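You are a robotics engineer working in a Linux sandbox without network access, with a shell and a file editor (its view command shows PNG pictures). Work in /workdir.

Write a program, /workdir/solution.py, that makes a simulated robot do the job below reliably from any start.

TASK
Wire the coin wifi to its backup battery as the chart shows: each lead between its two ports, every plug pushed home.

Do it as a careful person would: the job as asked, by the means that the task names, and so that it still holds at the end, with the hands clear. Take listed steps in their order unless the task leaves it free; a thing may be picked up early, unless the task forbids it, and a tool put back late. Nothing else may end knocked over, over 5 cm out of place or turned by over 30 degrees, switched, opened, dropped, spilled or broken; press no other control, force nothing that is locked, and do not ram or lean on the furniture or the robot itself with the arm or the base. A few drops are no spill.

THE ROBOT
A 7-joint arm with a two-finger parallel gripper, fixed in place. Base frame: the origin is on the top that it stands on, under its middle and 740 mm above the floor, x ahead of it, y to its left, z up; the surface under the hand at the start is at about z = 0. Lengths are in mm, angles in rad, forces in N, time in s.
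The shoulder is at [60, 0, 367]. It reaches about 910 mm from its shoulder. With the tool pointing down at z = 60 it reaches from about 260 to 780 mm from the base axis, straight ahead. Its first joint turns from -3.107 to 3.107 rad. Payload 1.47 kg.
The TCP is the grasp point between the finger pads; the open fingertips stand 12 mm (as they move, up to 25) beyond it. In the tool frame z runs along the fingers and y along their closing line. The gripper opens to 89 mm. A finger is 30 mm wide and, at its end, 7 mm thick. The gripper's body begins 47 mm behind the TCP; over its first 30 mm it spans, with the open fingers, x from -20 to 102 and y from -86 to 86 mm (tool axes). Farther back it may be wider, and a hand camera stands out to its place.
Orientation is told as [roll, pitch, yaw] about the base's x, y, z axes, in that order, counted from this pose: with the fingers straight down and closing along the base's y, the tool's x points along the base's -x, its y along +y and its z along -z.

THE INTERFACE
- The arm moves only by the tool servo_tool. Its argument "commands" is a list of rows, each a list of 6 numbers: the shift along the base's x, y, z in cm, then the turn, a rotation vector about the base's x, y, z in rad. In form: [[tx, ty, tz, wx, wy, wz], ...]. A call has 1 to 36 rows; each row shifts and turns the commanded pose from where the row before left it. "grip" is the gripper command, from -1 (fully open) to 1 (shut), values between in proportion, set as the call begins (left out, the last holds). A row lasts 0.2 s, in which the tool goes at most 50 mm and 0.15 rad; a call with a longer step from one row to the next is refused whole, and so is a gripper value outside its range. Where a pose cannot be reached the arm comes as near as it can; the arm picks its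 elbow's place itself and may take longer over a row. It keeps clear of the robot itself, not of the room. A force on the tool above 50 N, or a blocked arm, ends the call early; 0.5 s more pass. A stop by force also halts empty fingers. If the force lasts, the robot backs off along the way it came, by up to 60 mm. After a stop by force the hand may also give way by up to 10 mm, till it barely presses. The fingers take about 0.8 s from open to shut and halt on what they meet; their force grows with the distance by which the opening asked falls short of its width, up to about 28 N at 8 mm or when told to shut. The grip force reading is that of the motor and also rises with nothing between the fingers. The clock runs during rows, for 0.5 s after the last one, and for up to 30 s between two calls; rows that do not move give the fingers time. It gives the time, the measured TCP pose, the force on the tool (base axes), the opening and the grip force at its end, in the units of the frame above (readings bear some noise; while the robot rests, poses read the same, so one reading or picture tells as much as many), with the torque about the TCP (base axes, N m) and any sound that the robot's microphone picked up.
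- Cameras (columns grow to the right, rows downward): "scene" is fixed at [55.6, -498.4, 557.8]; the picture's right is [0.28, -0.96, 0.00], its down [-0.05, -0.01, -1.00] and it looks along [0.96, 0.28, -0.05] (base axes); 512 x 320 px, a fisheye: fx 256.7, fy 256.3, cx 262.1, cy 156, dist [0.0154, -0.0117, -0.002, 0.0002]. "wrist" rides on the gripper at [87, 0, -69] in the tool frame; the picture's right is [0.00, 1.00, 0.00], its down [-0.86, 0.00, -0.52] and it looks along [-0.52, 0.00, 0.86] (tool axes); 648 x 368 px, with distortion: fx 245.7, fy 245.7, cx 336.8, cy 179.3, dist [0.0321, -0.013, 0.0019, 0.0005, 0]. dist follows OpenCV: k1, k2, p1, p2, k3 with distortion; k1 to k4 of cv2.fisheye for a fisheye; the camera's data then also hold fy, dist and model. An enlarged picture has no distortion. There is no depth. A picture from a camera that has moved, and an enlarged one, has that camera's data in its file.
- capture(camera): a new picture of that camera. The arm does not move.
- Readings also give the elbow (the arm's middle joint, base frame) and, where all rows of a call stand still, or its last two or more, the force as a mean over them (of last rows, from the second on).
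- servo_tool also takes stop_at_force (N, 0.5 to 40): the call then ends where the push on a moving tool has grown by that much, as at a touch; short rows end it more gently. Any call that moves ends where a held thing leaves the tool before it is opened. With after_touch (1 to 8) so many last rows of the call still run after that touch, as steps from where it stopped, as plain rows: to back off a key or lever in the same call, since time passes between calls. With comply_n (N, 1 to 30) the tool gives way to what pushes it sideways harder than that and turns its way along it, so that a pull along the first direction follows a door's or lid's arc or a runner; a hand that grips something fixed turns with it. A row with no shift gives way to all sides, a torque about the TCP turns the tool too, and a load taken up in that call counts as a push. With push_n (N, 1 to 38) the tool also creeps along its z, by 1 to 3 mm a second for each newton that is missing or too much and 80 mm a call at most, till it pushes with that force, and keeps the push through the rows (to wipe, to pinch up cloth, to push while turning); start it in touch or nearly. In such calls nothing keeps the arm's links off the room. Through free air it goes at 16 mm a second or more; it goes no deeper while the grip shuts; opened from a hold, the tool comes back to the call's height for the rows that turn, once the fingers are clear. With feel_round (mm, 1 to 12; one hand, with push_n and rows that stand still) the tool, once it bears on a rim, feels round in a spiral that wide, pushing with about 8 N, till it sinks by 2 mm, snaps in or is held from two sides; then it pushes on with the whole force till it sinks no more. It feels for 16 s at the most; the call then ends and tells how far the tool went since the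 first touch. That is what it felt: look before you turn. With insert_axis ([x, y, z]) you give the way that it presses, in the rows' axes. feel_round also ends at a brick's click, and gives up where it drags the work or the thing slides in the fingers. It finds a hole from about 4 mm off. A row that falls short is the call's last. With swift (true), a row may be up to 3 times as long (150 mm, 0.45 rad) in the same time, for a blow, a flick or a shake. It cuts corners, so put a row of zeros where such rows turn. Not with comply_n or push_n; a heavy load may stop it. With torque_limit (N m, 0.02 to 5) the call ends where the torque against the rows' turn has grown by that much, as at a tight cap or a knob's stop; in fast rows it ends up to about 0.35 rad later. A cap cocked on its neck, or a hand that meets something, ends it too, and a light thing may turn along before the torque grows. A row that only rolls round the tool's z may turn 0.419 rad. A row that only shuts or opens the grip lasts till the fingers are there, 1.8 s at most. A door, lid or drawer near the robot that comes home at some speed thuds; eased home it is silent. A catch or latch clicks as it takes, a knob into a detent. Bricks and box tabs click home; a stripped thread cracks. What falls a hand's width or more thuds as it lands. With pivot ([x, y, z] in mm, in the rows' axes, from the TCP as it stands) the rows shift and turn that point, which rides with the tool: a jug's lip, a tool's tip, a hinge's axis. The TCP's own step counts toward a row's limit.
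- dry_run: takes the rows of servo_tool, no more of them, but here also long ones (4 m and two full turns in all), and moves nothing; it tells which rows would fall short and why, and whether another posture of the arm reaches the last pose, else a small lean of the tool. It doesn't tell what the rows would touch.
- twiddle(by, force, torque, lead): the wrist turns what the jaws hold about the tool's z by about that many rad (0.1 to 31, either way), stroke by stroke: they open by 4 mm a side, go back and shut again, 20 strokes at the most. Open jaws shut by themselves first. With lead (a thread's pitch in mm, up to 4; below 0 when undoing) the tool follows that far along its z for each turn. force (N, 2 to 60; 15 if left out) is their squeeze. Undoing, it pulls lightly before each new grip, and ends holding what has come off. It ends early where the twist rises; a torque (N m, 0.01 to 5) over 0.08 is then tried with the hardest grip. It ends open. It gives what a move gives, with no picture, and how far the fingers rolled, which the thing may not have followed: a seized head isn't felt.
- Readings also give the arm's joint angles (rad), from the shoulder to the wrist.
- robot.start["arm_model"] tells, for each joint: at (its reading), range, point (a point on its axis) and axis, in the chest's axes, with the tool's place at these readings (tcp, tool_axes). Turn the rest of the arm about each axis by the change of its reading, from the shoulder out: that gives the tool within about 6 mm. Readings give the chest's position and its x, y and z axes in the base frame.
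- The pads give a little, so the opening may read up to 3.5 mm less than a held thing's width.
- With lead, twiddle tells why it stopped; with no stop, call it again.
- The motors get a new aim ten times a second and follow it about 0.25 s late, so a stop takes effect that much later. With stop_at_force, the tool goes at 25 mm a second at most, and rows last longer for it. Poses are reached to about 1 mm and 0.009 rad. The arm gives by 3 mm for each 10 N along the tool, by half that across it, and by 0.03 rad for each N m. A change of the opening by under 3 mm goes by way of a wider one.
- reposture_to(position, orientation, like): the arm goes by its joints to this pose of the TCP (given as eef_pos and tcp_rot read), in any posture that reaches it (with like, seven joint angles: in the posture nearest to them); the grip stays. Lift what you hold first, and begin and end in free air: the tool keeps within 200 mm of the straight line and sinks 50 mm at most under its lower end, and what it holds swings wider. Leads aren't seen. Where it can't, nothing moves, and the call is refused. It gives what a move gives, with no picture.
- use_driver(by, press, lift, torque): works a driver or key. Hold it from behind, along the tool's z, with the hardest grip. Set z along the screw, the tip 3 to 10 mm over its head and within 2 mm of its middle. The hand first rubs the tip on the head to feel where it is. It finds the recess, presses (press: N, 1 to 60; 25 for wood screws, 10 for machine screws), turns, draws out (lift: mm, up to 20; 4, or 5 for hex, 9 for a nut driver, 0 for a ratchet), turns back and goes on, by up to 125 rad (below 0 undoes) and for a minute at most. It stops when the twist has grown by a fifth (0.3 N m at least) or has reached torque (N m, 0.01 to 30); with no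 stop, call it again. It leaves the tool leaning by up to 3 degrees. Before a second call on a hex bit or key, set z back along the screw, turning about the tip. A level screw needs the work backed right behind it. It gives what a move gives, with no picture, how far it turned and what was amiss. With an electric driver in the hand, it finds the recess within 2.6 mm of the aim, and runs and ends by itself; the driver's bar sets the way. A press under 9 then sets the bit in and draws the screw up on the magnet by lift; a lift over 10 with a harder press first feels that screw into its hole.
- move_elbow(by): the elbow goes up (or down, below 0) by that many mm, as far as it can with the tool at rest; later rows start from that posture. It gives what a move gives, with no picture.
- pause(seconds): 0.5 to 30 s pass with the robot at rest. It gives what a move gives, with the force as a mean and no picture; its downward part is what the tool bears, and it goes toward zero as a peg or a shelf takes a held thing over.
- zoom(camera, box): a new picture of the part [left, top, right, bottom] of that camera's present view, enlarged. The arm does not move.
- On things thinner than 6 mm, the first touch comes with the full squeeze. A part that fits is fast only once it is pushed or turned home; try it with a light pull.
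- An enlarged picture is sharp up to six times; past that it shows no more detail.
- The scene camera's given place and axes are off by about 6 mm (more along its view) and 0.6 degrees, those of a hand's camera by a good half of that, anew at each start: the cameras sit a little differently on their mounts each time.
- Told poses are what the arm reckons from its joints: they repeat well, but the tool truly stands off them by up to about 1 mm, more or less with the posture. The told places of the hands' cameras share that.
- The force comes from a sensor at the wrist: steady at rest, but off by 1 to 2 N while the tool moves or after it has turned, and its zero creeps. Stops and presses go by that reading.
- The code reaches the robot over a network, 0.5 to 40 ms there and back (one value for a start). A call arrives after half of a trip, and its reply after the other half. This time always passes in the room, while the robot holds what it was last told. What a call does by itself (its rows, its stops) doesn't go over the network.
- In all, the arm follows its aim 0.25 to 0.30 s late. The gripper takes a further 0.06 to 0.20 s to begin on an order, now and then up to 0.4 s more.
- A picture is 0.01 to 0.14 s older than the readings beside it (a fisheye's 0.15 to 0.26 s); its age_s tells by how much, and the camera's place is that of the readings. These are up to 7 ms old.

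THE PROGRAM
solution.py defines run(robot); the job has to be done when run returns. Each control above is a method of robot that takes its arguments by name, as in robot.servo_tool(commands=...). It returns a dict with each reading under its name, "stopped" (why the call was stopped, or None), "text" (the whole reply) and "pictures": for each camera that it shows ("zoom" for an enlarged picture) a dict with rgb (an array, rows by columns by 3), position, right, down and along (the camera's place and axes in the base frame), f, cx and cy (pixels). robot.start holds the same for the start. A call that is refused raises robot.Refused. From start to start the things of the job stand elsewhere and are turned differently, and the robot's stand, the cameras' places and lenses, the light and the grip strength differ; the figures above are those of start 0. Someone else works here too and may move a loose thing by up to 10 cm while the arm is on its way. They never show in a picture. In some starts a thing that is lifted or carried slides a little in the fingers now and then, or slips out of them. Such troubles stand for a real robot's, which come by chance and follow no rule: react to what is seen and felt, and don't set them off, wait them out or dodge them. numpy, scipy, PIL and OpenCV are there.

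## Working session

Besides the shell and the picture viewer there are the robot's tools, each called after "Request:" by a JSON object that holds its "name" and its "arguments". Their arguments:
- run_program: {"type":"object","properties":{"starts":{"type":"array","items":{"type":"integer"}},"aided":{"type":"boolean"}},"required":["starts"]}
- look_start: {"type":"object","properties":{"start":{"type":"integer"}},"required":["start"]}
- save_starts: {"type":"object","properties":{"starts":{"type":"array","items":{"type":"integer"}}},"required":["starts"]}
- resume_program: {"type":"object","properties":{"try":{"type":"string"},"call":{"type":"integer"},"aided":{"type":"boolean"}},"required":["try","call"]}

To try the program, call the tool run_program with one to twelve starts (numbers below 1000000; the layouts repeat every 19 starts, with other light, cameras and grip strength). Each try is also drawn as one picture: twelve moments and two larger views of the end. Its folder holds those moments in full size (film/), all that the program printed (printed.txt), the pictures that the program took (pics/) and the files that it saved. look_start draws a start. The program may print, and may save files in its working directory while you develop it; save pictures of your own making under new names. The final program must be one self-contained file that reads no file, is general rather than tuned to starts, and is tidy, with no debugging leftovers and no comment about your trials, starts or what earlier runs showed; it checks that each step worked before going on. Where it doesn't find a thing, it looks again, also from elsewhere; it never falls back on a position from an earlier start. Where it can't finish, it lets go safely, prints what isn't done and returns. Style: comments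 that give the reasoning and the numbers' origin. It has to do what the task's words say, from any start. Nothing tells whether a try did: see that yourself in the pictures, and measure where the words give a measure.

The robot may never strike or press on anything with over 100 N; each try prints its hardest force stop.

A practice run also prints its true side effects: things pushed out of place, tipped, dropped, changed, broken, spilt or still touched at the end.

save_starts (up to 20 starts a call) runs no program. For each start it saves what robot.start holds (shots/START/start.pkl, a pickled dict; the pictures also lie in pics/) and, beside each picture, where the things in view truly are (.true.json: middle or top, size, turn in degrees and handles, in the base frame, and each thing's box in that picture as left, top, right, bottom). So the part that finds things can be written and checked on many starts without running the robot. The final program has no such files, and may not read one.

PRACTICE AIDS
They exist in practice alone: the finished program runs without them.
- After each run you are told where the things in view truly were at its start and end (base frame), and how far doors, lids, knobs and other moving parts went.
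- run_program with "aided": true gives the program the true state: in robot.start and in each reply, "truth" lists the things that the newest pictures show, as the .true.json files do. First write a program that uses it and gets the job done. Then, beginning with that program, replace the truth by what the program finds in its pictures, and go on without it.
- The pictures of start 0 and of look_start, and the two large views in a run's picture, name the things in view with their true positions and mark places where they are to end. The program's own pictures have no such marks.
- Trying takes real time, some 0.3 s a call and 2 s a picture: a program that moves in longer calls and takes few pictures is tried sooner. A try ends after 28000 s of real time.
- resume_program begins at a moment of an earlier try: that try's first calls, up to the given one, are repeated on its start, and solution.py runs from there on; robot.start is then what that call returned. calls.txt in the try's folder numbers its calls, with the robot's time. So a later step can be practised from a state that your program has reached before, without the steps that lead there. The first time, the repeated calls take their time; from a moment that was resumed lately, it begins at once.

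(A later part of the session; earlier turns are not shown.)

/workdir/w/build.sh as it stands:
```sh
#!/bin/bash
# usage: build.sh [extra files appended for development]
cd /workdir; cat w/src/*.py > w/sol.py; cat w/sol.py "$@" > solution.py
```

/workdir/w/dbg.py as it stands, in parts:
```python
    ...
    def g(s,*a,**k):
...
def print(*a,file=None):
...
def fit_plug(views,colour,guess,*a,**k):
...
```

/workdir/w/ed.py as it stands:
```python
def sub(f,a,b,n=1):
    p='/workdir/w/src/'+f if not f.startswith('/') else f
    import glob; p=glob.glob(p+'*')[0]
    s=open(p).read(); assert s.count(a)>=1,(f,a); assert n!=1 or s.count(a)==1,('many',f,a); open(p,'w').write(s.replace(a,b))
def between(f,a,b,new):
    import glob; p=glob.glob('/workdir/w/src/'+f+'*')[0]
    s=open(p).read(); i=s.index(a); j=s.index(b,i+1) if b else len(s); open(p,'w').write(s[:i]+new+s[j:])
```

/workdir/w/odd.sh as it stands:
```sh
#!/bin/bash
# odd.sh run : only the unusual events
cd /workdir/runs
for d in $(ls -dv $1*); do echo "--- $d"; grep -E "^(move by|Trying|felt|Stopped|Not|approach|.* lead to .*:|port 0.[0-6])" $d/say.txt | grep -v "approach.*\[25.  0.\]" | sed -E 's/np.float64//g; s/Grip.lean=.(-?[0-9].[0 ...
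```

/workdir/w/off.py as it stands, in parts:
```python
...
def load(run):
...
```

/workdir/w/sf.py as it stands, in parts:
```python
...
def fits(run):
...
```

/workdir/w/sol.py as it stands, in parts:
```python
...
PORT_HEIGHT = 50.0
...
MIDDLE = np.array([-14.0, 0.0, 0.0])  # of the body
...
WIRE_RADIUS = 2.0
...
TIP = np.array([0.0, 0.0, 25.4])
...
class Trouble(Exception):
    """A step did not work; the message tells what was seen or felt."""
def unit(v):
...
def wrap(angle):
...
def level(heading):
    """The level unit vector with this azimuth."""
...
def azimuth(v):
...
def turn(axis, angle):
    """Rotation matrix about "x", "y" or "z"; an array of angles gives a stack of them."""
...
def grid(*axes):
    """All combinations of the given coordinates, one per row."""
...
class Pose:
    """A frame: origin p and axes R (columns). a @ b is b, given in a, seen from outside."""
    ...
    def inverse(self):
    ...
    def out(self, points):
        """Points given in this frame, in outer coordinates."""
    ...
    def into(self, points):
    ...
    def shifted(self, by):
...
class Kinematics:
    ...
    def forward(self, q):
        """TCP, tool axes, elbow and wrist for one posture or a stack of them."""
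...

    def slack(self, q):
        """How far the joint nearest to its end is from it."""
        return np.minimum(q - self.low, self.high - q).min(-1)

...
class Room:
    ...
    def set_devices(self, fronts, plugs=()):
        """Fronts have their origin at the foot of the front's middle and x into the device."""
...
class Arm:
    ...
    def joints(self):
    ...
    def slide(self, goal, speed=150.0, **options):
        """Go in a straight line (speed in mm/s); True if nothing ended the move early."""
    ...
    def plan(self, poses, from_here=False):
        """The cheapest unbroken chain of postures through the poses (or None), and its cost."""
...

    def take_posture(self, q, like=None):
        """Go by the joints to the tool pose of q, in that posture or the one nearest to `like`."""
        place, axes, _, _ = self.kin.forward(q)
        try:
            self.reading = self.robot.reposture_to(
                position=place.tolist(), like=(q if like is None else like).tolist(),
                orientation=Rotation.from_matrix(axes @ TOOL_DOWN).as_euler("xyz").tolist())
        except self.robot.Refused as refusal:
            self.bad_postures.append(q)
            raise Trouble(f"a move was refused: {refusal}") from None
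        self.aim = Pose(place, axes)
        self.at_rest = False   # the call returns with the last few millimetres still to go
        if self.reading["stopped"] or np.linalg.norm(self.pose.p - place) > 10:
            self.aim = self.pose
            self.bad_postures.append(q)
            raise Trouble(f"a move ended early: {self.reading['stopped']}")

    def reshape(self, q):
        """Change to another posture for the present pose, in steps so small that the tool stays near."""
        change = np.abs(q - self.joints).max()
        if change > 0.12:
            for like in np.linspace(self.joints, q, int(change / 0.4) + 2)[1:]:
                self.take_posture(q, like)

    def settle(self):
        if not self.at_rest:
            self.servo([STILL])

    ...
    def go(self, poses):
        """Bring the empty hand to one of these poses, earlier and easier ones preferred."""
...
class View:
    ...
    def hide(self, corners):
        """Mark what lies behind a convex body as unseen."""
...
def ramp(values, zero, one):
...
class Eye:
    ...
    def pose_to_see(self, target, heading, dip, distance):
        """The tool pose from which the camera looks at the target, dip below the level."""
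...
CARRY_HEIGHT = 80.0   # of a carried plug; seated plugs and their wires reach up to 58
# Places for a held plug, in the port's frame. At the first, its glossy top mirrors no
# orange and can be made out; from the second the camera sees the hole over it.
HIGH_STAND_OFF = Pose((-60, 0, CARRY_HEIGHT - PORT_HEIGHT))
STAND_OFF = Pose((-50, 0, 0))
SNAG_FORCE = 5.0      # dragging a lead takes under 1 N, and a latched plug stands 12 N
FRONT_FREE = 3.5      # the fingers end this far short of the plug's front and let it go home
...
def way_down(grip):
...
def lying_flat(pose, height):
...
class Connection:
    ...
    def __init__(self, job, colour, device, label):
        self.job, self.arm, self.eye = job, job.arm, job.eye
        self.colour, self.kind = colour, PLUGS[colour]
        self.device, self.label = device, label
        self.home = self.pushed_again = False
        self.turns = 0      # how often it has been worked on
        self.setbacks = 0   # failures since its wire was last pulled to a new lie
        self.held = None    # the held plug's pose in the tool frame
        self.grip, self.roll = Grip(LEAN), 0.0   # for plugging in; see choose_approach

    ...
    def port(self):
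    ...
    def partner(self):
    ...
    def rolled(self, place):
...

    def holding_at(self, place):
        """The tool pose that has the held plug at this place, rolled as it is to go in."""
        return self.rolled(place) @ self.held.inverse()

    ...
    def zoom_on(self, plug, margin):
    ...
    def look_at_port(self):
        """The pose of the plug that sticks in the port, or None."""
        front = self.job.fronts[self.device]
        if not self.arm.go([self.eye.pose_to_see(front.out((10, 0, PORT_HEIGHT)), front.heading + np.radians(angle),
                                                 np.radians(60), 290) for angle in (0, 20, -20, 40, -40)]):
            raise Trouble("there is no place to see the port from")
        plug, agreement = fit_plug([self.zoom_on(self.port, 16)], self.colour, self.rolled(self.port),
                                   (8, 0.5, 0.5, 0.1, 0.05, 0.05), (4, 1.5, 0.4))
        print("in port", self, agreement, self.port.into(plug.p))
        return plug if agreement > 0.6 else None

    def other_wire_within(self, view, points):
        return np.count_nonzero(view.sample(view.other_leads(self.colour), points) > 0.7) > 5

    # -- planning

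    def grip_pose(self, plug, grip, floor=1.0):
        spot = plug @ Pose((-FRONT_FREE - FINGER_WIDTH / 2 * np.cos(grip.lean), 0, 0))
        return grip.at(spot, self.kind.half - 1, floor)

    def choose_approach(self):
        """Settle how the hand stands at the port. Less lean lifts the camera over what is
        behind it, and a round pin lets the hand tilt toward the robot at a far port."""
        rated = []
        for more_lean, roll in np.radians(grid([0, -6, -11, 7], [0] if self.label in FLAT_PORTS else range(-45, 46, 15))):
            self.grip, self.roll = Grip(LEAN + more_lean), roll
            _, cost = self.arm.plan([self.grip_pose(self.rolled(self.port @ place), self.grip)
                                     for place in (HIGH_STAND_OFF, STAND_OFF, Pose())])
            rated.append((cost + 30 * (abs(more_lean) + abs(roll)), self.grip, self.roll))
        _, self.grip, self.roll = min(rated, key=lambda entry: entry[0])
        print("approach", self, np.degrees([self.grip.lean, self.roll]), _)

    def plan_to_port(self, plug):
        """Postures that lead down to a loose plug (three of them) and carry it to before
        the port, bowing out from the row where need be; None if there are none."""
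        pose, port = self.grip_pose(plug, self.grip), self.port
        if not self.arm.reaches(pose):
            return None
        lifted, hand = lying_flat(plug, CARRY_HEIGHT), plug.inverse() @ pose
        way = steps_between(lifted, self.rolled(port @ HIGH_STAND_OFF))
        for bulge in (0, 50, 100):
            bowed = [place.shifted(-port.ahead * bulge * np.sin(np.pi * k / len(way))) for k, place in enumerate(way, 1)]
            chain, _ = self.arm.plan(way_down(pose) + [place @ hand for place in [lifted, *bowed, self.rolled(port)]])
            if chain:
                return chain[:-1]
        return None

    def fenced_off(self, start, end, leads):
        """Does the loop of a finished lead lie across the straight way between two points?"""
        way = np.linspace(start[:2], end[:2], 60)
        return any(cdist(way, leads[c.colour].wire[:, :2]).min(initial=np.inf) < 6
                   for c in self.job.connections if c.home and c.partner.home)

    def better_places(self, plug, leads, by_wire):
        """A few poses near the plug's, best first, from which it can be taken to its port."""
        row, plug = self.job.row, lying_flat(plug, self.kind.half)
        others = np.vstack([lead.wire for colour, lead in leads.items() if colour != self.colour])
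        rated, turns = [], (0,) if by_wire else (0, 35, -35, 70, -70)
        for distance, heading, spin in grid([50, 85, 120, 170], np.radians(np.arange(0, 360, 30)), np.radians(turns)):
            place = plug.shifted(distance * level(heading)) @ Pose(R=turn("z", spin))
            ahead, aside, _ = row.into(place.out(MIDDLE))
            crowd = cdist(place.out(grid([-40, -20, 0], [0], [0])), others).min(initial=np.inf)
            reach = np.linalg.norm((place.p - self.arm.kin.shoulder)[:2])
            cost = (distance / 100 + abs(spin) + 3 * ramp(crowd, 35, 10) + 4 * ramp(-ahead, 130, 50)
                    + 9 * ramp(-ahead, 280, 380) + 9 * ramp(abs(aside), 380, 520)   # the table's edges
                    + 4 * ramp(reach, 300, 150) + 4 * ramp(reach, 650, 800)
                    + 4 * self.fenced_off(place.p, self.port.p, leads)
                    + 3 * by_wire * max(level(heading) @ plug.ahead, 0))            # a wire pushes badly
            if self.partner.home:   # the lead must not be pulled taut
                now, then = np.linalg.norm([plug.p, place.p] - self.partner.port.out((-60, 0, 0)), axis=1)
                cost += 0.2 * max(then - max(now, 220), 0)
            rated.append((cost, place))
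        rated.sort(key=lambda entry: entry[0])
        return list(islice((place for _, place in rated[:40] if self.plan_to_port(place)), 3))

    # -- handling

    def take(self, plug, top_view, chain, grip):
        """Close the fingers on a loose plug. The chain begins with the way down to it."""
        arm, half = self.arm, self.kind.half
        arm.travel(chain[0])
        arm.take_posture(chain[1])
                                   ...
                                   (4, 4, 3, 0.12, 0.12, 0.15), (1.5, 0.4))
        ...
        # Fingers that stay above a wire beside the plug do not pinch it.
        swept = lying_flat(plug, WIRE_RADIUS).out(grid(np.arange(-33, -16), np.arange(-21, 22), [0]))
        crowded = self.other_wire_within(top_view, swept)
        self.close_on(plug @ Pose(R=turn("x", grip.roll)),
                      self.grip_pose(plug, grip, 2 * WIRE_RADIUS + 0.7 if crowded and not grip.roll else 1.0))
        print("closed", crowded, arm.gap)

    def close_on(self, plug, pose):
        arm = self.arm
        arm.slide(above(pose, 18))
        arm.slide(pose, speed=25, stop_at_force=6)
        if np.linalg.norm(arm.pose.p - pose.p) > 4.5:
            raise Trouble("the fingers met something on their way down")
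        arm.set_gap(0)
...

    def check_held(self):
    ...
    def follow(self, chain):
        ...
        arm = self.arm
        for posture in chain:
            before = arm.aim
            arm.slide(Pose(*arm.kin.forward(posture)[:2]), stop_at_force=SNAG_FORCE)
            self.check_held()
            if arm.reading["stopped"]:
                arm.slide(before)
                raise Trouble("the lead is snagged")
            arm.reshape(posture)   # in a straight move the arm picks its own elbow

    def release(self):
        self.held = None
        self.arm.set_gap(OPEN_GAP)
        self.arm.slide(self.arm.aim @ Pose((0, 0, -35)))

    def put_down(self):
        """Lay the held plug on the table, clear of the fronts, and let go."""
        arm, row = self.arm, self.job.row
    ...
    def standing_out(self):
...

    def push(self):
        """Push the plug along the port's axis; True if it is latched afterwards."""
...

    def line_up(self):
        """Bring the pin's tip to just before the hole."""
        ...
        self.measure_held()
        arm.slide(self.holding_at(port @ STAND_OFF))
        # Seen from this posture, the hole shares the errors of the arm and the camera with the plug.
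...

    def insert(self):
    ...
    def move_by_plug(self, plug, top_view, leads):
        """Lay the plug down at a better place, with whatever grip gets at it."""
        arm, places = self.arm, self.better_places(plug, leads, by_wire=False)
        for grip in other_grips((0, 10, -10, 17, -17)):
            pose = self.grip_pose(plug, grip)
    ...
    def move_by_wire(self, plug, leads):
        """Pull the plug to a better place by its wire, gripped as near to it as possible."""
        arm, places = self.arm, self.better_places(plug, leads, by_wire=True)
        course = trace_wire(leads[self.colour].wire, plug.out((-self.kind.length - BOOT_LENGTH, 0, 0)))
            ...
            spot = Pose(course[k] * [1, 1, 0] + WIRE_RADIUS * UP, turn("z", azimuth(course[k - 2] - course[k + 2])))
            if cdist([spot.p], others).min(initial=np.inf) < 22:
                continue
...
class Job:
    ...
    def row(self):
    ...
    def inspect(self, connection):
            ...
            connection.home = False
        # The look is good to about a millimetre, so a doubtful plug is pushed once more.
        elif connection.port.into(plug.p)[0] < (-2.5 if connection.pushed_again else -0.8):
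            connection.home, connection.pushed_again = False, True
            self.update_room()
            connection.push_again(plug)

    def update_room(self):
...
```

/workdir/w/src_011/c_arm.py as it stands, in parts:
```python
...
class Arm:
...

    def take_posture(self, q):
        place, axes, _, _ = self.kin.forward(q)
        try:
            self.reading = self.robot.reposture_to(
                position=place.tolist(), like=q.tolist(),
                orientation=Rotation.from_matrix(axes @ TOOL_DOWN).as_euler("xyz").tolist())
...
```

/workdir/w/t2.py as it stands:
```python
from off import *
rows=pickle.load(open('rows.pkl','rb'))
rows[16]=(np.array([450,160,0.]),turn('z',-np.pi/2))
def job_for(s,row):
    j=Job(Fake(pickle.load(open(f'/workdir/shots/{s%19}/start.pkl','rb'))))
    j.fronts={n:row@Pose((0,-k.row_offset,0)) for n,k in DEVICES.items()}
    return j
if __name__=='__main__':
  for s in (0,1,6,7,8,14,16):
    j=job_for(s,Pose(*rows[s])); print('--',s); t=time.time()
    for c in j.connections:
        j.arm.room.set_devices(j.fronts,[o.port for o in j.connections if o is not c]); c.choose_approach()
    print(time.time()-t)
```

```bash
cd /workdir/w; cat > e4.py <<'E'
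from ed import *
between('i_',"# Places for a held plug","SNAG_FORCE","")
sub('i_','''    def holding_at(self, place):''','''    def stand_off(self, height):
        """A place before the port, just so far off that the camera sees the hole over the plug."""
        distance = np.interp(np.degrees(self.grip.lean), [14, 25], [30, 50])
        return self.port @ Pose((-distance, 0, height - PORT_HEIGHT))

    def holding_at(self, place):''')
between('i_','''        if not self.arm.go([self.eye.pose_to_see(front.out((10''','''        print("in port"''','''        if not self.arm.go([self.eye.pose_to_see(front.out((10, 0, PORT_HEIGHT)), front.heading + np.radians(angle),
                                                 np.radians(dip), 290)
                            for dip in (60, 45) for angle in (0, 20, -20, 40, -40, 65, -65)]):
            raise Trouble("there is no place to see the port from")
        view = self.zoom_on(self.port, 16)
        view.hide(self.port.out(grid([0, 40], [-9, 9], [-8, 8])))   # its mirror image in the glossy casing
        plug, agreement = fit_plug([view], self.colour, self.rolled(self.port),
                                   (8, 0.5, 0.2, 0.1, 0.05, 0.05), (4, 1.5, 0.4))
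''')
sub('i_','''self.rolled(self.port @ place), self.grip)
                                     for place in (HIGH_STAND_OFF, STAND_OFF, Pose())])''','''self.rolled(place), self.grip)
                                     for place in (self.stand_off(CARRY_HEIGHT), self.stand_off(PORT_HEIGHT), self.port)])''')
sub('i_','grid([0, -6, -11, 7],','grid([0, -6, -11],')
between('i_','    def plan_to_port','    def fenced_off','''    def ways_to_port(self, start):
        """Ways for a lifted plug to before the port, each a list of its poses. They turn
        either way round, and bow out from the row or in toward the robot."""
        end = self.stand_off(CARRY_HEIGHT)
        short = wrap(end.heading - start.heading)
        inward = level(azimuth(self.arm.kin.shoulder - start.p))
        for spin in [short] + [short - np.sign(short) * 2 * np.pi] * int(abs(short) > 2.6):
            count = int(np.ceil(max(np.linalg.norm(end.p - start.p) / 80, abs(spin) / 0.42, 2)))
            for bow in (0, -50 * end.ahead, -100 * end.ahead, 100 * inward):
                yield [Pose(start.p + part * (end.p - start.p) + bow * np.sin(np.pi * part),
                            turn("z", start.heading + part * spin) @ turn("x", part ** 2 * self.roll))
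                       for part in np.linspace(0, 1, count + 1)]

    def plan_to_port(self, plug):
        """Postures that lead down to a loose plug (three of them) and carry it to before
        the port; None if there are none."""
        pose = self.grip_pose(plug, self.grip)
        hand = plug.inverse() @ pose
        if self.arm.plan(way_down(pose))[0]:
            for way in self.ways_to_port(lying_flat(plug, CARRY_HEIGHT)):
                chain, _ = self.arm.plan(way_down(pose) + [place @ hand for place in way + [self.rolled(self.port)]])
                if chain:
                    return chain[:-1]
        return None

''')
between('i_','    def better_places','    # -- handling','''    def place_cost(self, plug, place, leads):
        """How bad it is to lay the plug down at this place."""
        ahead, aside, _ = self.job.row.into(place.out(MIDDLE))
        crowd = cdist(place.out(grid([-40, -20, 0], [0], [0])), self.other_wires(leads)).min(initial=np.inf)
        reach = np.linalg.norm((place.p - self.arm.kin.shoulder)[:2])
        cost = (np.linalg.norm(place.p - plug.p) / 100 + 3 * ramp(crowd, 35, 10) + 4 * ramp(-ahead, 130, 50)
                + abs(wrap(place.heading - plug.heading)) + abs(wrap(place.heading - self.port.heading))
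                + 9 * ramp(-ahead, 280, 380) + 9 * ramp(abs(aside), 380, 520)   # the table's edges
                + 4 * ramp(reach, 300, 150) + 4 * ramp(reach, 650, 800)
                + 4 * self.fenced_off(place.p, self.port.p, leads))
        if self.partner.home:   # the lead must not be pulled taut
            now, then = np.linalg.norm([plug.p, place.p] - self.partner.port.out((-60, 0, 0)), axis=1)
            cost += 0.2 * max(then - max(now, 220), 0)
        return cost

    def better_places(self, plug, leads, spin=0.0, by_wire=False):
        """Poses near the plug's and turned by spin, best first, from which it can be taken
        to its port even if it ends up turned a little."""
        plug = lying_flat(plug, self.kind.half)
        places = [plug.shifted(distance * level(heading)) @ Pose(R=turn("z", spin))
                  for distance, heading in grid([50, 85, 120, 170], np.radians(np.arange(0, 360, 30)))]
        places.sort(key=lambda place: self.place_cost(plug, place, leads)
                    + 3 * by_wire * max(unit(place.p - plug.p) @ plug.ahead, 0))   # a wire pushes badly
        for place in places[:24]:
            if all(self.plan_to_port(place @ Pose(R=turn("z", off))) for off in (0.15, -0.15)):
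                yield place
        if by_wire:   # any better lie will do, as the plug can then be taken and turned
            yield from places[:2]

''')
sub('i_','''    # -- planning
''','''    def other_wires(self, leads):
        return np.vstack([lead.wire for colour, lead in leads.items() if colour != self.colour])

    # -- planning
''')
sub('i_','''        arm, places = self.arm, self.better_places(plug, leads, by_wire=False)
''','''        arm = self.arm
        places = [place for spin in np.radians([0, 35, -35, 70, -70])
                  for place in islice(self.better_places(plug, leads, spin), 1)]
        places.sort(key=lambda place: self.place_cost(plug, place, leads))
''')
sub('i_','arm, places = self.arm, self.better_places(plug, leads, by_wire=True)','arm, places = self.arm, list(islice(self.better_places(plug, leads, by_wire=True), 3))')
sub('i_','''        others = np.vstack([lead.wire for colour, lead in leads.items() if colour != self.colour])
        for k in range(4, min(len(course) - 20, 44), 3):''','''        for k in range(4, min(len(course) - 20, 70), 3):''')
sub('i_','cdist([spot.p], others)','cdist([spot.p], self.other_wires(leads))')
sub('i_','''        swept = lying_flat(plug, WIRE_RADIUS).out(grid(np.arange(-33, -16), np.arange(-21, 22), [0]))
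        crowded = self.other_wire_within(top_view, swept)
        self.close_on(plug @ Pose(R=turn("x", grip.roll)),
                      self.grip_pose(plug, grip, 2 * WIRE_RADIUS + 0.7 if crowded and not grip.roll else 1.0))
''','''        swept = self.grip_pose(plug, grip).out(TIP + grid(np.arange(-16, 17), np.arange(-21, 22), [0]))
        crowded = self.setbacks % 2 or self.other_wire_within(top_view, swept[swept[:, 2] < 7])
        self.close_on(plug @ Pose(R=turn("x", grip.roll)),
                      self.grip_pose(plug, grip, 2 * WIRE_RADIUS + 0.7 if crowded and not grip.roll else 1.0))
''')
between('i_','    def push(self','    def line_up','''    def press(self, force):
        """Push along the port's axis with this force, then ease off."""
        arm, ahead = self.arm, self.port.ahead
        # The arm gives by up to half a millimetre for each newton, so the aim lies well beyond.
        arm.slide(arm.aim.shifted(ahead * (self.standing_out() + 0.5 * force + 6)), speed=6, stop_at_force=force)
        print("push", self.port.into(arm.pose.out(self.held.p)), arm.sounds, arm.force @ self.port.R)
        if -arm.force @ ahead > 6:
            arm.slide(arm.aim.shifted(0.25 * (arm.force @ ahead) * ahead), speed=20)
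            arm.aim = arm.pose

    def push(self):
        """Push the plug home; True if it is latched afterwards."""
        arm = self.arm
        self.press(13)
        if self.standing_out() > self.kind.pin - 2.5:
            return False   # the pin bears on the casing
        # The detent takes 7 N, and the friction of a pin that leans on the hole's side comes on top.
        for force in (18, 25):
            self.press(force)
            if "snap" in arm.sounds:
                return True
        # No snap, so it may have been latched already: then it withstands a pull.
        return self.standing_out() < 3 and not arm.slide(arm.aim.shifted(-9 * self.port.ahead), speed=5,
                                                         stop_at_force=SNAG_FORCE)

''')
sub('i_','port @ HIGH_STAND_OFF','self.stand_off(CARRY_HEIGHT)')
sub('i_','port @ STAND_OFF','self.stand_off(PORT_HEIGHT)')
E
python3 e4.py; ./build.sh w/dbg.py; python3 - <<'E'
import sys; sys.path.insert(0,'/workdir/w')
from t2 import *
for s in (20,16,25):
    arm,eye,V,fr=load(f'/workdir/runs/012_start{s}')
    j=job_for(s,fr['router']); j.fronts=fr; print('--',s)
    for c in j.connections[::4]:
        j.arm.room.set_devices(j.fronts,[o.port for o in j.connections if o is not c]); c.choose_approach()
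    j.update_room()
    if s==20:
        c=j.connections[0]
        for x,y,h in ((-170,104,164),(-208,176,-144),(-176,44,-130)):
            t=time.time(); ch=c.plan_to_port(j.row@Pose((x,y,6.5),turn('z',np.radians(h)))); print(bool(ch),time.time()-t)
        c=j.connections[4]
        for x,y,h in ((-233,201,96),):
            t=time.time(); ch=c.plan_to_port(j.row@Pose((x,y,6.5),turn('z',np.radians(h)))); print(np.array(ch),time.time()-t)
for s in (12,25,29,18):
    arm,eye,V,fr=load(f'/workdir/runs/012_start{s}'); F=[]
    with open(f'/workdir/runs/012_start{s}/fits.pkl','rb') as f:
        while True:
            try: F.append(pickle.load(f))
            except EOFError: break
    for f in F:
        if f['by']=='look_at_port':
            v=V[f['views'][0]]; g=Pose(*f['guess']); v.hide(lying_flat(g,50).out(grid([0, 40], [-9, 9], [-8, 8])))
            p,a=fit_plug([v],f['colour'],g,(8, 0.5, 0.2, 0.1, 0.05, 0.05), (4, 1.5, 0.4)); print(f['colour'][0],round(a,2),g.into(p.p)[0].round(1),end=' | ')
    print()
E
grep -h -m1 "stoppe" /workdir/runs/012_start16/moves.txt | cut -c1-200; grep -h "slide<push" /workdir/runs/012_start{16,12}/moves.txt | grep -o "force=\[[^]]*\]" | tr '\n' ' '
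```

```text
-- 20
approach red lead to battery 12 V [25. 15.] 14.585416364154408
approach blue lead to battery 5 V [14. 30.] 30.682392504068748
False 0.19315147399902344
False 0.0018744468688964844
True 0.06099581718444824
None 0.001949310302734375
-- 16
approach red lead to battery 12 V [25. 15.] 14.36409484422284
approach blue lead to battery 5 V [14. 30.] 30.450487877377206
-- 25
approach red lead to battery 12 V [25. 15.] 11.572230592592003
approach blue lead to battery 5 V [14.  0.] 22.246020991969836
b 1.0 -0.0 | y 1.0 -0.1 | y 1.0 -0.0 | r 1.0 -0.1 | r 1.0 -1.0 | b 1.0 -1.6 | 
b 1.0 0.5 | y 1.0 0.3 | y 1.0 0.2 | r 1.0 -0.1 | r 1.0 -0.6 | b 1.0 -0.3 | 
b 1.0 0.9 | y 1.0 0.9 | y 1.0 0.5 | r 1.0 0.4 | r 1.0 -0.2 | b 1.0 -0.1 | 
b 1.0 0.4 | y 1.0 0.5 | y 1.0 0.4 | r 1.0 -0.0 | r 1.0 0.1 | b 1.0 0.3 | 
servo slide<move_by_plug {'stop_at_force': 4} stoppe=stopped in row 2: the force on the tool changed by as much as was asked; the comman t=70.4 eef_po=[704.8,361.4,34.6] tcp_ro=[0.0,-0.349,-0.117] for
force=[0.2,1.3,-0.4] force=[1.8,15.6,-1.9] force=[-0.9,1.4,0.9] force=[2.3,19.4,-2.9] force=[0.5,1.3,-0.1] force=[0.3,22.4,-3.3] force=[0.1,0.7,-0.8] force=[0.2,0.7,0.3] force=[1.1,0.1,-0.4] force=[2.1,17.2,-1.8] force=[7.3,33.1,-5.7] force=[-0.2,0.7,-0.8] force=[0.0,0.9,-0.4] force=[-0.8,-1.3,-0.7] force=[-17.3,-12.7,4.7] force=[-0.7,-0.3,-0.7] force=[-0.5,-0.3,0.1] force=[-0.3,-0.2,-0.3] force=[-19.2,-9.2,5.3] force=[-0.7,-1.0,-0.3] force=[-21.8,-7.2,5.9] force=[-1.3,-0.5,-0.1] force=[1.0,0.0,-1.1] force=[0.0,0.1,1.7] force=[-1.2,-0.5,-0.8] force=[-20.4,-7.8,4.1] 
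```

```bash
cd /workdir/w; cat > e5.py <<'E'
from ed import *
between('i_','''        # The arm gives by up to''','    def push(self','''        # The arm gives by up to a millimetre for each newton, so the aim lies well beyond.
        if arm.slide(arm.aim.shifted(ahead * (self.standing_out() + force)), speed=6, stop_at_force=force):
            arm.slide(arm.aim.shifted(ahead * ((arm.pose.p - arm.aim.p) @ ahead)))
        print("push", self.port.into(arm.pose.out(self.held.p)), arm.sounds, arm.force @ self.port.R)

''')
sub('i_','"""Push along the port\'s axis with this force, then ease off."""','"""Push along the port\'s axis with this force, then ease off (a stop by force does that itself)."""')
sub('i_','self.home = self.pushed_again = False','self.home = False')
between('i_','''        # The look is good to about''','''            self.update_room()
            connection.push_again''','''        elif connection.port.into(plug.p)[0] < -1.8:   # the look is good to about a millimetre
            connection.home = False
''')
between('c_','    def reshape','    def settle','')
sub('c_','''    def take_posture(self, q, like=None):
        """Go by the joints to the tool pose of q, in that posture or the one nearest to `like`."""
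''','''    def take_posture(self, q):
''')
sub('c_','like=(q if like is None else like).tolist(),','like=q.tolist(),')
between('i_','''        for posture in chain:
            before''','    def release','''        for posture in chain:
            before = arm.joints
            arm.slide(arm.kin.pose(posture), stop_at_force=SNAG_FORCE)
            self.check_held()
            if arm.reading["stopped"]:
                arm.slide(arm.kin.pose(before))
                raise Trouble("the lead is snagged")
            # In a straight move the arm picks its own elbow. If that is far from the planned
            # one, the step, now known to be free, is made again by the joints.
            astray = np.abs(posture - arm.joints).max()
            if astray > 0.6:
                arm.take_posture(before)
            if astray > 0.12:
                arm.take_posture(posture)

''')
sub('b_','''    def slack(self''','''    def pose(self, q):
        return Pose(*self.forward(q)[:2])

    def slack(self''')
E
python3 e5.py; ./build.sh w/dbg.py; python3 - <<'E'
import pickle,glob,numpy as np
for d in sorted(glob.glob('/workdir/runs/01[12]*')):
    E=[]
    with open(d+'/views.pkl','rb') as f:
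        while True:
            try: e=pickle.load(f)
            except EOFError: break
            E.append((e['tag'],e['t'],{t['name']:np.array(t['centre']) for t in (e['truth'] or []) if 'lead' in t['name'] or 'chart' in t['name']}))
    last={}; out=[]
    for i,(tag,t,T) in enumerate(E):
        if i and any(k in E[i-1][0] for k in('take','held','line_up','pull_wire')): last={k:v for k,v in last.items() if 'chart' in k}
        for n,p in T.items():
            if n in last and np.linalg.norm(p-last[n])>6: out.append((tag,n,(p-last[n]).tolist()))
            last[n]=p
    if out: print(d[-12:],out)
E
```

```text
(no output)
```

Request:
{"name": "run_program", "arguments": {"starts": [1901,1916,1918,1906,1908,1915,1902,1903,1904,1905,1909,1913]}}

```text
start 1901: the program ran to its end; ended at 608 s after 398 calls; force stops 0; side effects: none; picture: runs/013_start1901/film.png
truly, at the start (base frame, mm): red lead middle [626.0, 308.0, 4.0]; red plug middle [825.0, 277.0, 7.0], turned -95.0 degrees; red plug middle [436.0, 369.0, 11.0], turned -115.0 degrees; yellow lead middle [392.0, 285.0, 3.0]; yellow plug middle [575.0, 349.0, 8.0], turned -68.0 degrees; yellow plug middle [205.0, 234.0, 8.0], turned -76.0 degrees; blue lead middle [417.0, 356.0, 2.0]; blue plug middle [736.0, 392.0, 7.0], turned -84.0 degrees; blue plug middle [97.0, 321.0, 7.0], turned -84.0 degrees; wiring chart middle [562.0, -78.0, 175.0], turned -180.0 degrees
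truly, at the end (base frame, mm): red lead middle [678.0, 277.0, 26.0]; red plug middle [730.0, 174.0, 50.0], turned -180.0 degrees; red plug middle [605.0, 174.0, 50.0], turned 0.0 degrees; yellow lead middle [439.0, 271.0, 26.0]; yellow plug middle [495.0, 172.0, 50.0], turned 180.0 degrees; yellow plug middle [363.0, 173.0, 50.0], turned 0.0 degrees; blue lead middle [575.0, 236.0, 34.0]; blue plug middle [830.0, 174.0, 50.0], turned -180.0 degrees; blue plug middle [297.0, 174.0, 50.0], turned -1.0 degrees; wiring chart middle [562.0, -78.0, 175.0], turned -180.0 degrees
All six plugs are home.

start 1916: the program ran to its end; ended at 464 s after 321 calls; force stops 0; side effects: none; picture: runs/013_start1916/film.png
truly, at the start (base frame, mm): red lead middle [601.0, 236.0, 3.0]; red plug middle [801.0, 212.0, 7.0], turned -97.0 degrees; red plug middle [401.0, 260.0, 7.0], turned -97.0 degrees; yellow lead middle [435.0, 296.0, 5.0]; yellow plug middle [627.0, 274.0, 8.0], turned -95.0 degrees; yellow plug middle [245.0, 328.0, 8.0], turned -99.0 degrees; blue lead middle [424.0, 330.0, 3.0]; blue plug middle [742.0, 285.0, 7.0], turned -98.0 degrees; blue plug middle [105.0, 377.0, 7.0], turned -98.0 degrees; wiring chart middle [469.0, -80.0, 175.0], turned -168.0 degrees
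truly, at the end (base frame, mm): red lead middle [635.0, 226.0, 22.0]; red plug middle [730.0, 174.0, 50.0], turned 180.0 degrees; red plug middle [605.0, 174.0, 50.0], turned 0.0 degrees; yellow lead middle [445.0, 269.0, 26.0]; yellow plug middle [495.0, 172.0, 50.0], turned 180.0 degrees; yellow plug middle [363.0, 172.0, 50.0], turned 0.0 degrees; blue lead middle [561.0, 277.0, 19.0]; blue plug middle [830.0, 174.0, 50.0], turned -179.0 degrees; blue plug middle [297.0, 174.0, 50.0], turned 0.0 degrees; wiring chart middle [469.0, -80.0, 175.0], turned -168.0 degrees
All six plugs are home.

start 1918: the program ran to its end; ended at 653 s after 424 calls; force stops 0; side effects: none; picture: runs/013_start1918/film.png
truly, at the start (base frame, mm): red lead middle [439.0, 37.0, 3.0]; red plug middle [277.0, 156.0, 7.0], turned 52.0 degrees; red plug middle [607.0, -74.0, 7.0], turned 57.0 degrees; yellow lead middle [611.0, -98.0, 3.0]; yellow plug middle [481.0, 43.0, 8.0], turned 35.0 degrees; yellow plug middle [754.0, -228.0, 8.0], turned 48.0 degrees; blue lead middle [447.0, -173.0, 2.0]; blue plug middle [206.0, 40.0, 7.0], turned 49.0 degrees; blue plug middle [688.0, -387.0, 7.0], turned 49.0 degrees
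truly, at the end (base frame, mm): red lead middle [342.0, 51.0, 24.0]; red plug middle [351.0, 180.0, 50.0], turned -43.0 degrees; red plug middle [439.0, 92.0, 50.0], turned 137.0 degrees; yellow lead middle [490.0, -96.0, 24.0]; yellow plug middle [518.0, 16.0, 50.0], turned -45.0 degrees; blue lead middle [389.0, -11.0, 20.0]; blue plug middle [280.0, 251.0, 50.0], turned -44.0 degrees; wiring chart middle [690.0, 208.0, 175.0], turned -60.0 degrees
All six plugs are home.

start 1906: the program ran to its end; ended at 564 s after 390 calls; force stops 0; side effects: none; picture: runs/013_start1906/film.png
truly, at the start (base frame, mm): red lead middle [210.0, -387.0, 3.0]; red plug middle [173.0, -189.0, 7.0], turned 11.0 degrees; yellow lead middle [199.0, -567.0, 4.0]; yellow plug middle [258.0, -383.0, 8.0], turned -19.0 degrees; blue lead middle [98.0, -360.0, 2.0]; blue plug middle [155.0, -44.0, 7.0], turned -10.0 degrees; wiring chart middle [531.0, -404.0, 175.0], turned -94.0 degrees
truly, at the end (base frame, mm): red lead middle [174.0, -302.0, 25.0]; red plug middle [275.0, -221.0, 50.0], turned -86.0 degrees; red plug middle [275.0, -346.0, 50.0], turned 94.0 degrees; yellow lead middle [180.0, -510.0, 25.0]; yellow plug middle [277.0, -455.0, 50.0], turned -90.0 degrees; blue lead middle [166.0, -380.0, 21.0]; blue plug middle [276.0, -120.0, 50.0], turned -89.0 degrees; wiring chart middle [531.0, -404.0, 175.0], turned -94.0 degrees
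All six plugs are home.

start 1908: the program ran to its end; ended at 614 s after 398 calls; force stops 0; side effects: none; picture: runs/013_start1908/film.png
truly, at the start (base frame, mm): red lead middle [344.0, 276.0, 3.0]; red plug middle [156.0, 348.0, 7.0], turned 71.0 degrees; red plug middle [536.0, 213.0, 7.0], turned 72.0 degrees; yellow lead middle [524.0, 328.0, 3.0]; yellow plug middle [335.0, 292.0, 8.0], turned 100.0 degrees; yellow plug middle [713.0, 365.0, 8.0], turned 101.0 degrees; blue lead middle [278.0, 215.0, 2.0]; blue plug middle [597.0, 175.0, 7.0], turned 83.0 degrees; wiring chart middle [399.0, 584.0, 175.0], turned 3.0 degrees
truly, at the end (base frame, mm): red lead middle [271.0, 274.0, 24.0]; red plug middle [220.0, 376.0, 50.0], turned 0.0 degrees; red plug middle [345.0, 376.0, 50.0], turned 180.0 degrees; yellow lead middle [509.0, 280.0, 25.0]; yellow plug middle [455.0, 378.0, 50.0], turned 0.0 degrees; yellow plug middle [587.0, 378.0, 50.0], turned -180.0 degrees; blue lead middle [387.0, 264.0, 21.0]; blue plug middle [120.0, 376.0, 51.0], turned 0.0 degrees; blue plug middle [653.0, 376.0, 50.0], turned 180.0 degrees; wiring chart middle [399.0, 584.0, 175.0], turned 3.0 degrees
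All six plugs are home.

start 1915: the program ran to its end; ended at 620 s after 411 calls; force stops 0; side effects: none; picture: runs/013_start1915/film.png
truly, at the start (base frame, mm): red lead middle [394.0, 27.0, 3.0]; red plug middle [271.0, 187.0, 7.0], turned 37.0 degrees; red plug middle [522.0, -129.0, 7.0], turned 48.0 degrees; yellow lead middle [568.0, -205.0, 3.0]; yellow plug middle [451.0, -51.0, 12.0], turned 44.0 degrees; yellow plug middle [680.0, -363.0, 8.0], turned 35.0 degrees; blue lead middle [526.0, -189.0, 3.0]; blue plug middle [390.0, 110.0, 7.0], turned 34.0 degrees; blue plug middle [749.0, -424.0, 7.0], turned 34.0 degrees
truly, at the end (base frame, mm): red lead middle [384.0, 6.0, 25.0]; red plug middle [421.0, 110.0, 50.0], turned -45.0 degrees; red plug middle [510.0, 22.0, 50.0], turned 135.0 degrees; yellow lead middle [565.0, -170.0, 25.0]; yellow plug middle [589.0, -55.0, 50.0], turned -45.0 degrees; blue lead middle [460.0, -89.0, 20.0]; blue plug middle [351.0, 181.0, 50.0], turned -45.0 degrees; wiring chart middle [788.0, 126.0, 175.0], turned -52.0 degrees
All six plugs are home.

start 1902: the program ran to its end; ended at 431 s after 292 calls; force stops 0; side effects: none; picture: runs/013_start1902/film.png
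truly, at the start (base frame, mm): red lead middle [482.0, 17.0, 3.0]; red plug middle [349.0, 168.0, 7.0], turned 41.0 degrees; red plug middle [615.0, -135.0, 7.0], turned 41.0 degrees; yellow lead middle [651.0, -214.0, 3.0]; yellow plug middle [507.0, -85.0, 8.0], turned 48.0 degrees; yellow plug middle [795.0, -343.0, 8.0], turned 48.0 degrees; blue lead middle [452.0, -194.0, 2.0]; blue plug middle [228.0, 35.0, 7.0], turned 44.0 degrees; blue plug middle [678.0, -424.0, 7.0], turned 44.0 degrees; wiring chart middle [710.0, 147.0, 175.0], turned -49.0 degrees
truly, at the end (base frame, mm): red lead middle [385.0, 3.0, 25.0]; red plug middle [421.0, 110.0, 50.0], turned -45.0 degrees; red plug middle [510.0, 22.0, 50.0], turned 135.0 degrees; yellow lead middle [560.0, -165.0, 24.0]; yellow plug middle [589.0, -55.0, 50.0], turned -45.0 degrees; yellow plug middle [682.0, -148.0, 50.0], turned 135.0 degrees; blue lead middle [459.0, -81.0, 24.0]; blue plug middle [351.0, 181.0, 50.0], turned -45.0 degrees; blue plug middle [727.0, -196.0, 49.0], turned 135.0 degrees; wiring chart middle [710.0, 147.0, 175.0], turned -49.0 degrees
All six plugs are home.

start 1903: the program ran to its end; ended at 450 s after 314 calls; force stops 0; side effects: none; picture: runs/013_start1903/film.png
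truly, at the start (base frame, mm): red lead middle [467.0, -43.0, 3.0]; red plug middle [316.0, 90.0, 7.0], turned 49.0 degrees; red plug middle [619.0, -176.0, 7.0], turned 49.0 degrees; yellow lead middle [518.0, -138.0, 3.0]; yellow plug middle [382.0, 0.0, 8.0], turned 45.0 degrees; yellow plug middle [654.0, -275.0, 8.0], turned 45.0 degrees; blue lead middle [446.0, -165.0, 2.0]; blue plug middle [193.0, 33.0, 7.0], turned 52.0 degrees; blue plug middle [700.0, -363.0, 7.0], turned 52.0 degrees
truly, at the end (base frame, mm): red lead middle [350.0, 37.0, 24.0]; red plug middle [386.0, 145.0, 50.0], turned -45.0 degrees; red plug middle [474.0, 57.0, 50.0], turned 135.0 degrees; yellow lead middle [526.0, -131.0, 24.0]; yellow plug middle [553.0, -20.0, 50.0], turned -45.0 degrees; yellow plug middle [647.0, -113.0, 49.0], turned 135.0 degrees; blue lead middle [425.0, -44.0, 24.0]; blue plug middle [315.0, 216.0, 50.0], turned -45.0 degrees; blue plug middle [692.0, -161.0, 50.0], turned 135.0 degrees; wiring chart middle [613.0, 255.0, 175.0], turned -37.0 degrees
All six plugs are home.

start 1904: the program ran to its end; ended at 472 s after 318 calls; force stops 0; side effects: none; picture: runs/013_start1904/film.png
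truly, at the start (base frame, mm): red lead middle [499.0, -46.0, 4.0]; red plug middle [387.0, 122.0, 7.0], turned 36.0 degrees; red plug middle [588.0, -226.0, 7.0], turned 20.0 degrees; yellow lead middle [553.0, -153.0, 3.0]; yellow plug middle [406.0, -27.0, 8.0], turned 49.0 degrees; yellow plug middle [699.0, -278.0, 8.0], turned 44.0 degrees; blue lead middle [433.0, -145.0, 2.0]; blue plug middle [260.0, 124.0, 7.0], turned 35.0 degrees; blue plug middle [629.0, -403.0, 7.0], turned 35.0 degrees
truly, at the end (base frame, mm): red lead middle [385.0, 1.0, 26.0]; red plug middle [421.0, 110.0, 50.0], turned -45.0 degrees; red plug middle [510.0, 22.0, 50.0], turned 135.0 degrees; yellow lead middle [565.0, -170.0, 24.0]; yellow plug middle [589.0, -55.0, 50.0], turned -45.0 degrees; yellow plug middle [682.0, -148.0, 50.0], turned 135.0 degrees; blue lead middle [460.0, -83.0, 19.0]; blue plug middle [351.0, 181.0, 50.0], turned -44.0 degrees; blue plug middle [727.0, -196.0, 50.0], turned 135.0 degrees; wiring chart middle [792.0, 100.0, 175.0], turned -46.0 degrees
All six plugs are home.

start 1905: the program ran to its end; ended at 490 s after 341 calls; force stops 0; side effects: none; picture: runs/013_start1905/film.png
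truly, at the start (base frame, mm): red lead middle [390.0, 64.0, 3.0]; red plug middle [265.0, 222.0, 7.0], turned 38.0 degrees; red plug middle [513.0, -96.0, 7.0], turned 36.0 degrees; yellow lead middle [490.0, -49.0, 3.0]; yellow plug middle [329.0, 59.0, 8.0], turned 56.0 degrees; yellow plug middle [651.0, -156.0, 8.0], turned 56.0 degrees; blue lead middle [485.0, -177.0, 2.0]; blue plug middle [250.0, 42.0, 7.0], turned 47.0 degrees; blue plug middle [721.0, -396.0, 7.0], turned 47.0 degrees
truly, at the end (base frame, mm): red lead middle [385.0, 2.0, 25.0]; red plug middle [421.0, 110.0, 50.0], turned -45.0 degrees; red plug middle [510.0, 22.0, 50.0], turned 135.0 degrees; yellow lead middle [560.0, -165.0, 24.0]; yellow plug middle [589.0, -55.0, 50.0], turned -45.0 degrees; yellow plug middle [682.0, -148.0, 50.0], turned 135.0 degrees; blue lead middle [459.0, -80.0, 25.0]; blue plug middle [351.0, 181.0, 50.0], turned -45.0 degrees; blue plug middle [727.0, -196.0, 50.0], turned 135.0 degrees; wiring chart middle [731.0, 187.0, 175.0], turned -54.0 degrees
All six plugs are home.

start 1909: the program ran to its end; ended at 556 s after 361 calls; force stops 0; side effects: none; picture: runs/013_start1909/film.png
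truly, at the start (base frame, mm): red lead middle [352.0, -21.0, 3.0]; red plug middle [199.0, 111.0, 7.0], turned 49.0 degrees; red plug middle [504.0, -153.0, 7.0], turned 49.0 degrees; yellow lead middle [498.0, -111.0, 3.0]; yellow plug middle [376.0, 39.0, 8.0], turned 39.0 degrees; yellow plug middle [621.0, -260.0, 8.0], turned 39.0 degrees; blue lead middle [528.0, -62.0, 2.0]; blue plug middle [325.0, 187.0, 7.0], turned 39.0 degrees; blue plug middle [730.0, -312.0, 7.0], turned 39.0 degrees; wiring chart middle [551.0, 289.0, 175.0], turned -41.0 degrees
truly, at the end (base frame, mm): red lead middle [314.0, 73.0, 25.0]; red plug middle [351.0, 181.0, 50.0], turned -45.0 degrees; red plug middle [439.0, 92.0, 50.0], turned 135.0 degrees; yellow lead middle [488.0, -93.0, 25.0]; yellow plug middle [518.0, 16.0, 50.0], turned -45.0 degrees; yellow plug middle [611.0, -78.0, 49.0], turned 135.0 degrees; blue lead middle [391.0, -5.0, 19.0]; blue plug middle [280.0, 251.0, 50.0], turned -45.0 degrees; wiring chart middle [551.0, 289.0, 175.0], turned -41.0 degrees
All six plugs are home.

start 1913: the program ran to its end; ended at 517 s after 349 calls; force stops 0; side effects: none; picture: runs/013_start1913/film.png
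truly, at the start (base frame, mm): red lead middle [388.0, -76.0, 3.0]; red plug middle [261.0, 81.0, 7.0], turned 39.0 degrees; red plug middle [516.0, -232.0, 7.0], turned 39.0 degrees; yellow lead middle [485.0, -262.0, 3.0]; yellow plug middle [336.0, -138.0, 8.0], turned 50.0 degrees; yellow plug middle [634.0, -386.0, 8.0], turned 50.0 degrees; blue lead middle [440.0, -255.0, 4.0]; blue plug middle [201.0, -11.0, 7.0], turned 54.0 degrees; blue plug middle [719.0, -394.0, 7.0], turned 54.0 degrees; wiring chart middle [661.0, 97.0, 175.0], turned -50.0 degrees
truly, at the end (base frame, mm): red lead middle [353.0, -109.0, 25.0]; red plug middle [386.0, 4.0, 50.0], turned -45.0 degrees; red plug middle [474.0, -84.0, 50.0], turned 135.0 degrees; yellow lead middle [525.0, -272.0, 25.0]; yellow plug middle [553.0, -161.0, 50.0], turned -45.0 degrees; yellow plug middle [647.0, -255.0, 50.0], turned 135.0 degrees; blue lead middle [435.0, -199.0, 19.0]; blue plug middle [315.0, 75.0, 50.0], turned -45.0 degrees; wiring chart middle [661.0, 97.0, 175.0], turned -50.0 degrees
All six plugs are home.
```

```bash
cd /workdir/w; ./odd.sh 013 | grep -v "^move by\|^approach"; cat /workdir/runs/013*/say.txt | grep ^held | sed 's/[][]//g' | awk '($5>4||$5<-4||$4>1.5||$4<-1.5){printf "%s|", $0}' | sed 's/  */ /g'; cat > pushes.py <<'E'
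import glob,re,sys
for d in sorted(glob.glob(f'/workdir/runs/{sys.argv[1]}*')):
    T=open(d+'/say.txt').read(); out=[]
    for b in T.split('==')[1:]:
        P=[(float(re.findall(r'-?\d+\.\d*',l)[0]),'snap' in l) for l in b.split('\n') if l.startswith('push')]
        if P: out.append(b.split()[0][0]+' '+' '.join(f'{x:.0f}{"s" if s else ""}' for x,s in P))
    I=[re.findall(r'-?\d+\.\d*',l) for l in T.split('\n') if l.startswith('in port')]
    print(d.split('start')[-1],'|'.join(out),' seen',len(I),min(v[0] for v in I),min(float(v[1]) for v in I),max(float(v[1]) for v in I),'moves',T.count('move by'),{w:open(d+'/moves.txt').read().count(w) for w in('pop','thud') if w in open(d+'/moves.txt').read()} or '')
E
echo; python3 pushes.py 013
```

```text
--- 013_start1901
--- 013_start1902
--- 013_start1903
--- 013_start1904
felt [-2.6 0.0 1.3] 
--- 013_start1905
--- 013_start1906
Trying another way: a move was refused: it found no way there; nothing moved
--- 013_start1908
4 blue battery 5 V: the hand can get neither at the plug nor at its wire
--- 013_start1909
--- 013_start1913
--- 013_start1915
blue coin box POWER: a move was refused: it found no way there; nothing moved
--- 013_start1916
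port 0.6 [0. 0.2 -0.4 ]
--- 013_start1918

1901 r -1s -0s|r 0s 1s|y -1s -0s|y 0s 1s|b -1s -1s|b 0s 0s  seen 6 0.86 -0.44 0.77 moves 4 
1902 r -1s 0s|r -3 -1s|y -3 1s|y -6 -1s|b -1 1s|b -5 -1s  seen 6 1.0 0.07 0.66 moves 1 
1903 r -6 -2s|r -1s 1s|y -5 -1s|y -8 -3s|b -6 -1s|b -5 -0s  seen 6 1.0 -0.5 0.22 moves 1 
1904 r -3 -1s|r -3 0s|y -5 -1s|y -4 0s|b -10 -1s -1s|b -4 1s  seen 6 1.0 -0.22 0.72 moves 2 
1905 r -2 -0s|r -3 1s|y -4 0s|y -4 -0s|b -4 -0s|b -4 1s  seen 6 1.0 0.42 0.7 moves 3 
1906 r -0 1s|r -3 1s|y -4 0s|y -4 1s|b -4 1s|b -3 1s  seen 8 0.0 -0.25 27.03 moves 4 
1908 r -4 -0s|r -2 -1s|y -4 -0s|y -5 -0s|b -3 -0s|b -1 2s  seen 6 1.0 0.03 0.98 moves 4 
1909 r -6 -1s|r -3 -0s|y -5 -0s|y -5 -1s|b -5 -1s|b -4 1s  seen 6 1.0 -0.59 0.33 moves 4 
1913 r -3 -1s|r -2 -1s|y -5 -1s|y -5 -1s|b -6 -2s|b -5 -1s  seen 6 1.0 -0.04 0.76 moves 3 
1915 r -5 -1s|r -1 1s|y -5 -1s|y -5 -0s|b -5 -0s|b -4 0s  seen 6 1.0 0.45 0.78 moves 4 
1916 r 0s -0s|r -1s -1s|y -2 1s|y -3s -1s|b -1s -0s|b -3s -1s  seen 6 1.0 -0.33 0.31 moves 3 
1918 r -6 -1s|r -3 -1s|y -3 -1s|y -5 -1s|b -1s 0s|b -5 -1s  seen 6 1.0 0.02 0.38 moves 6 
```

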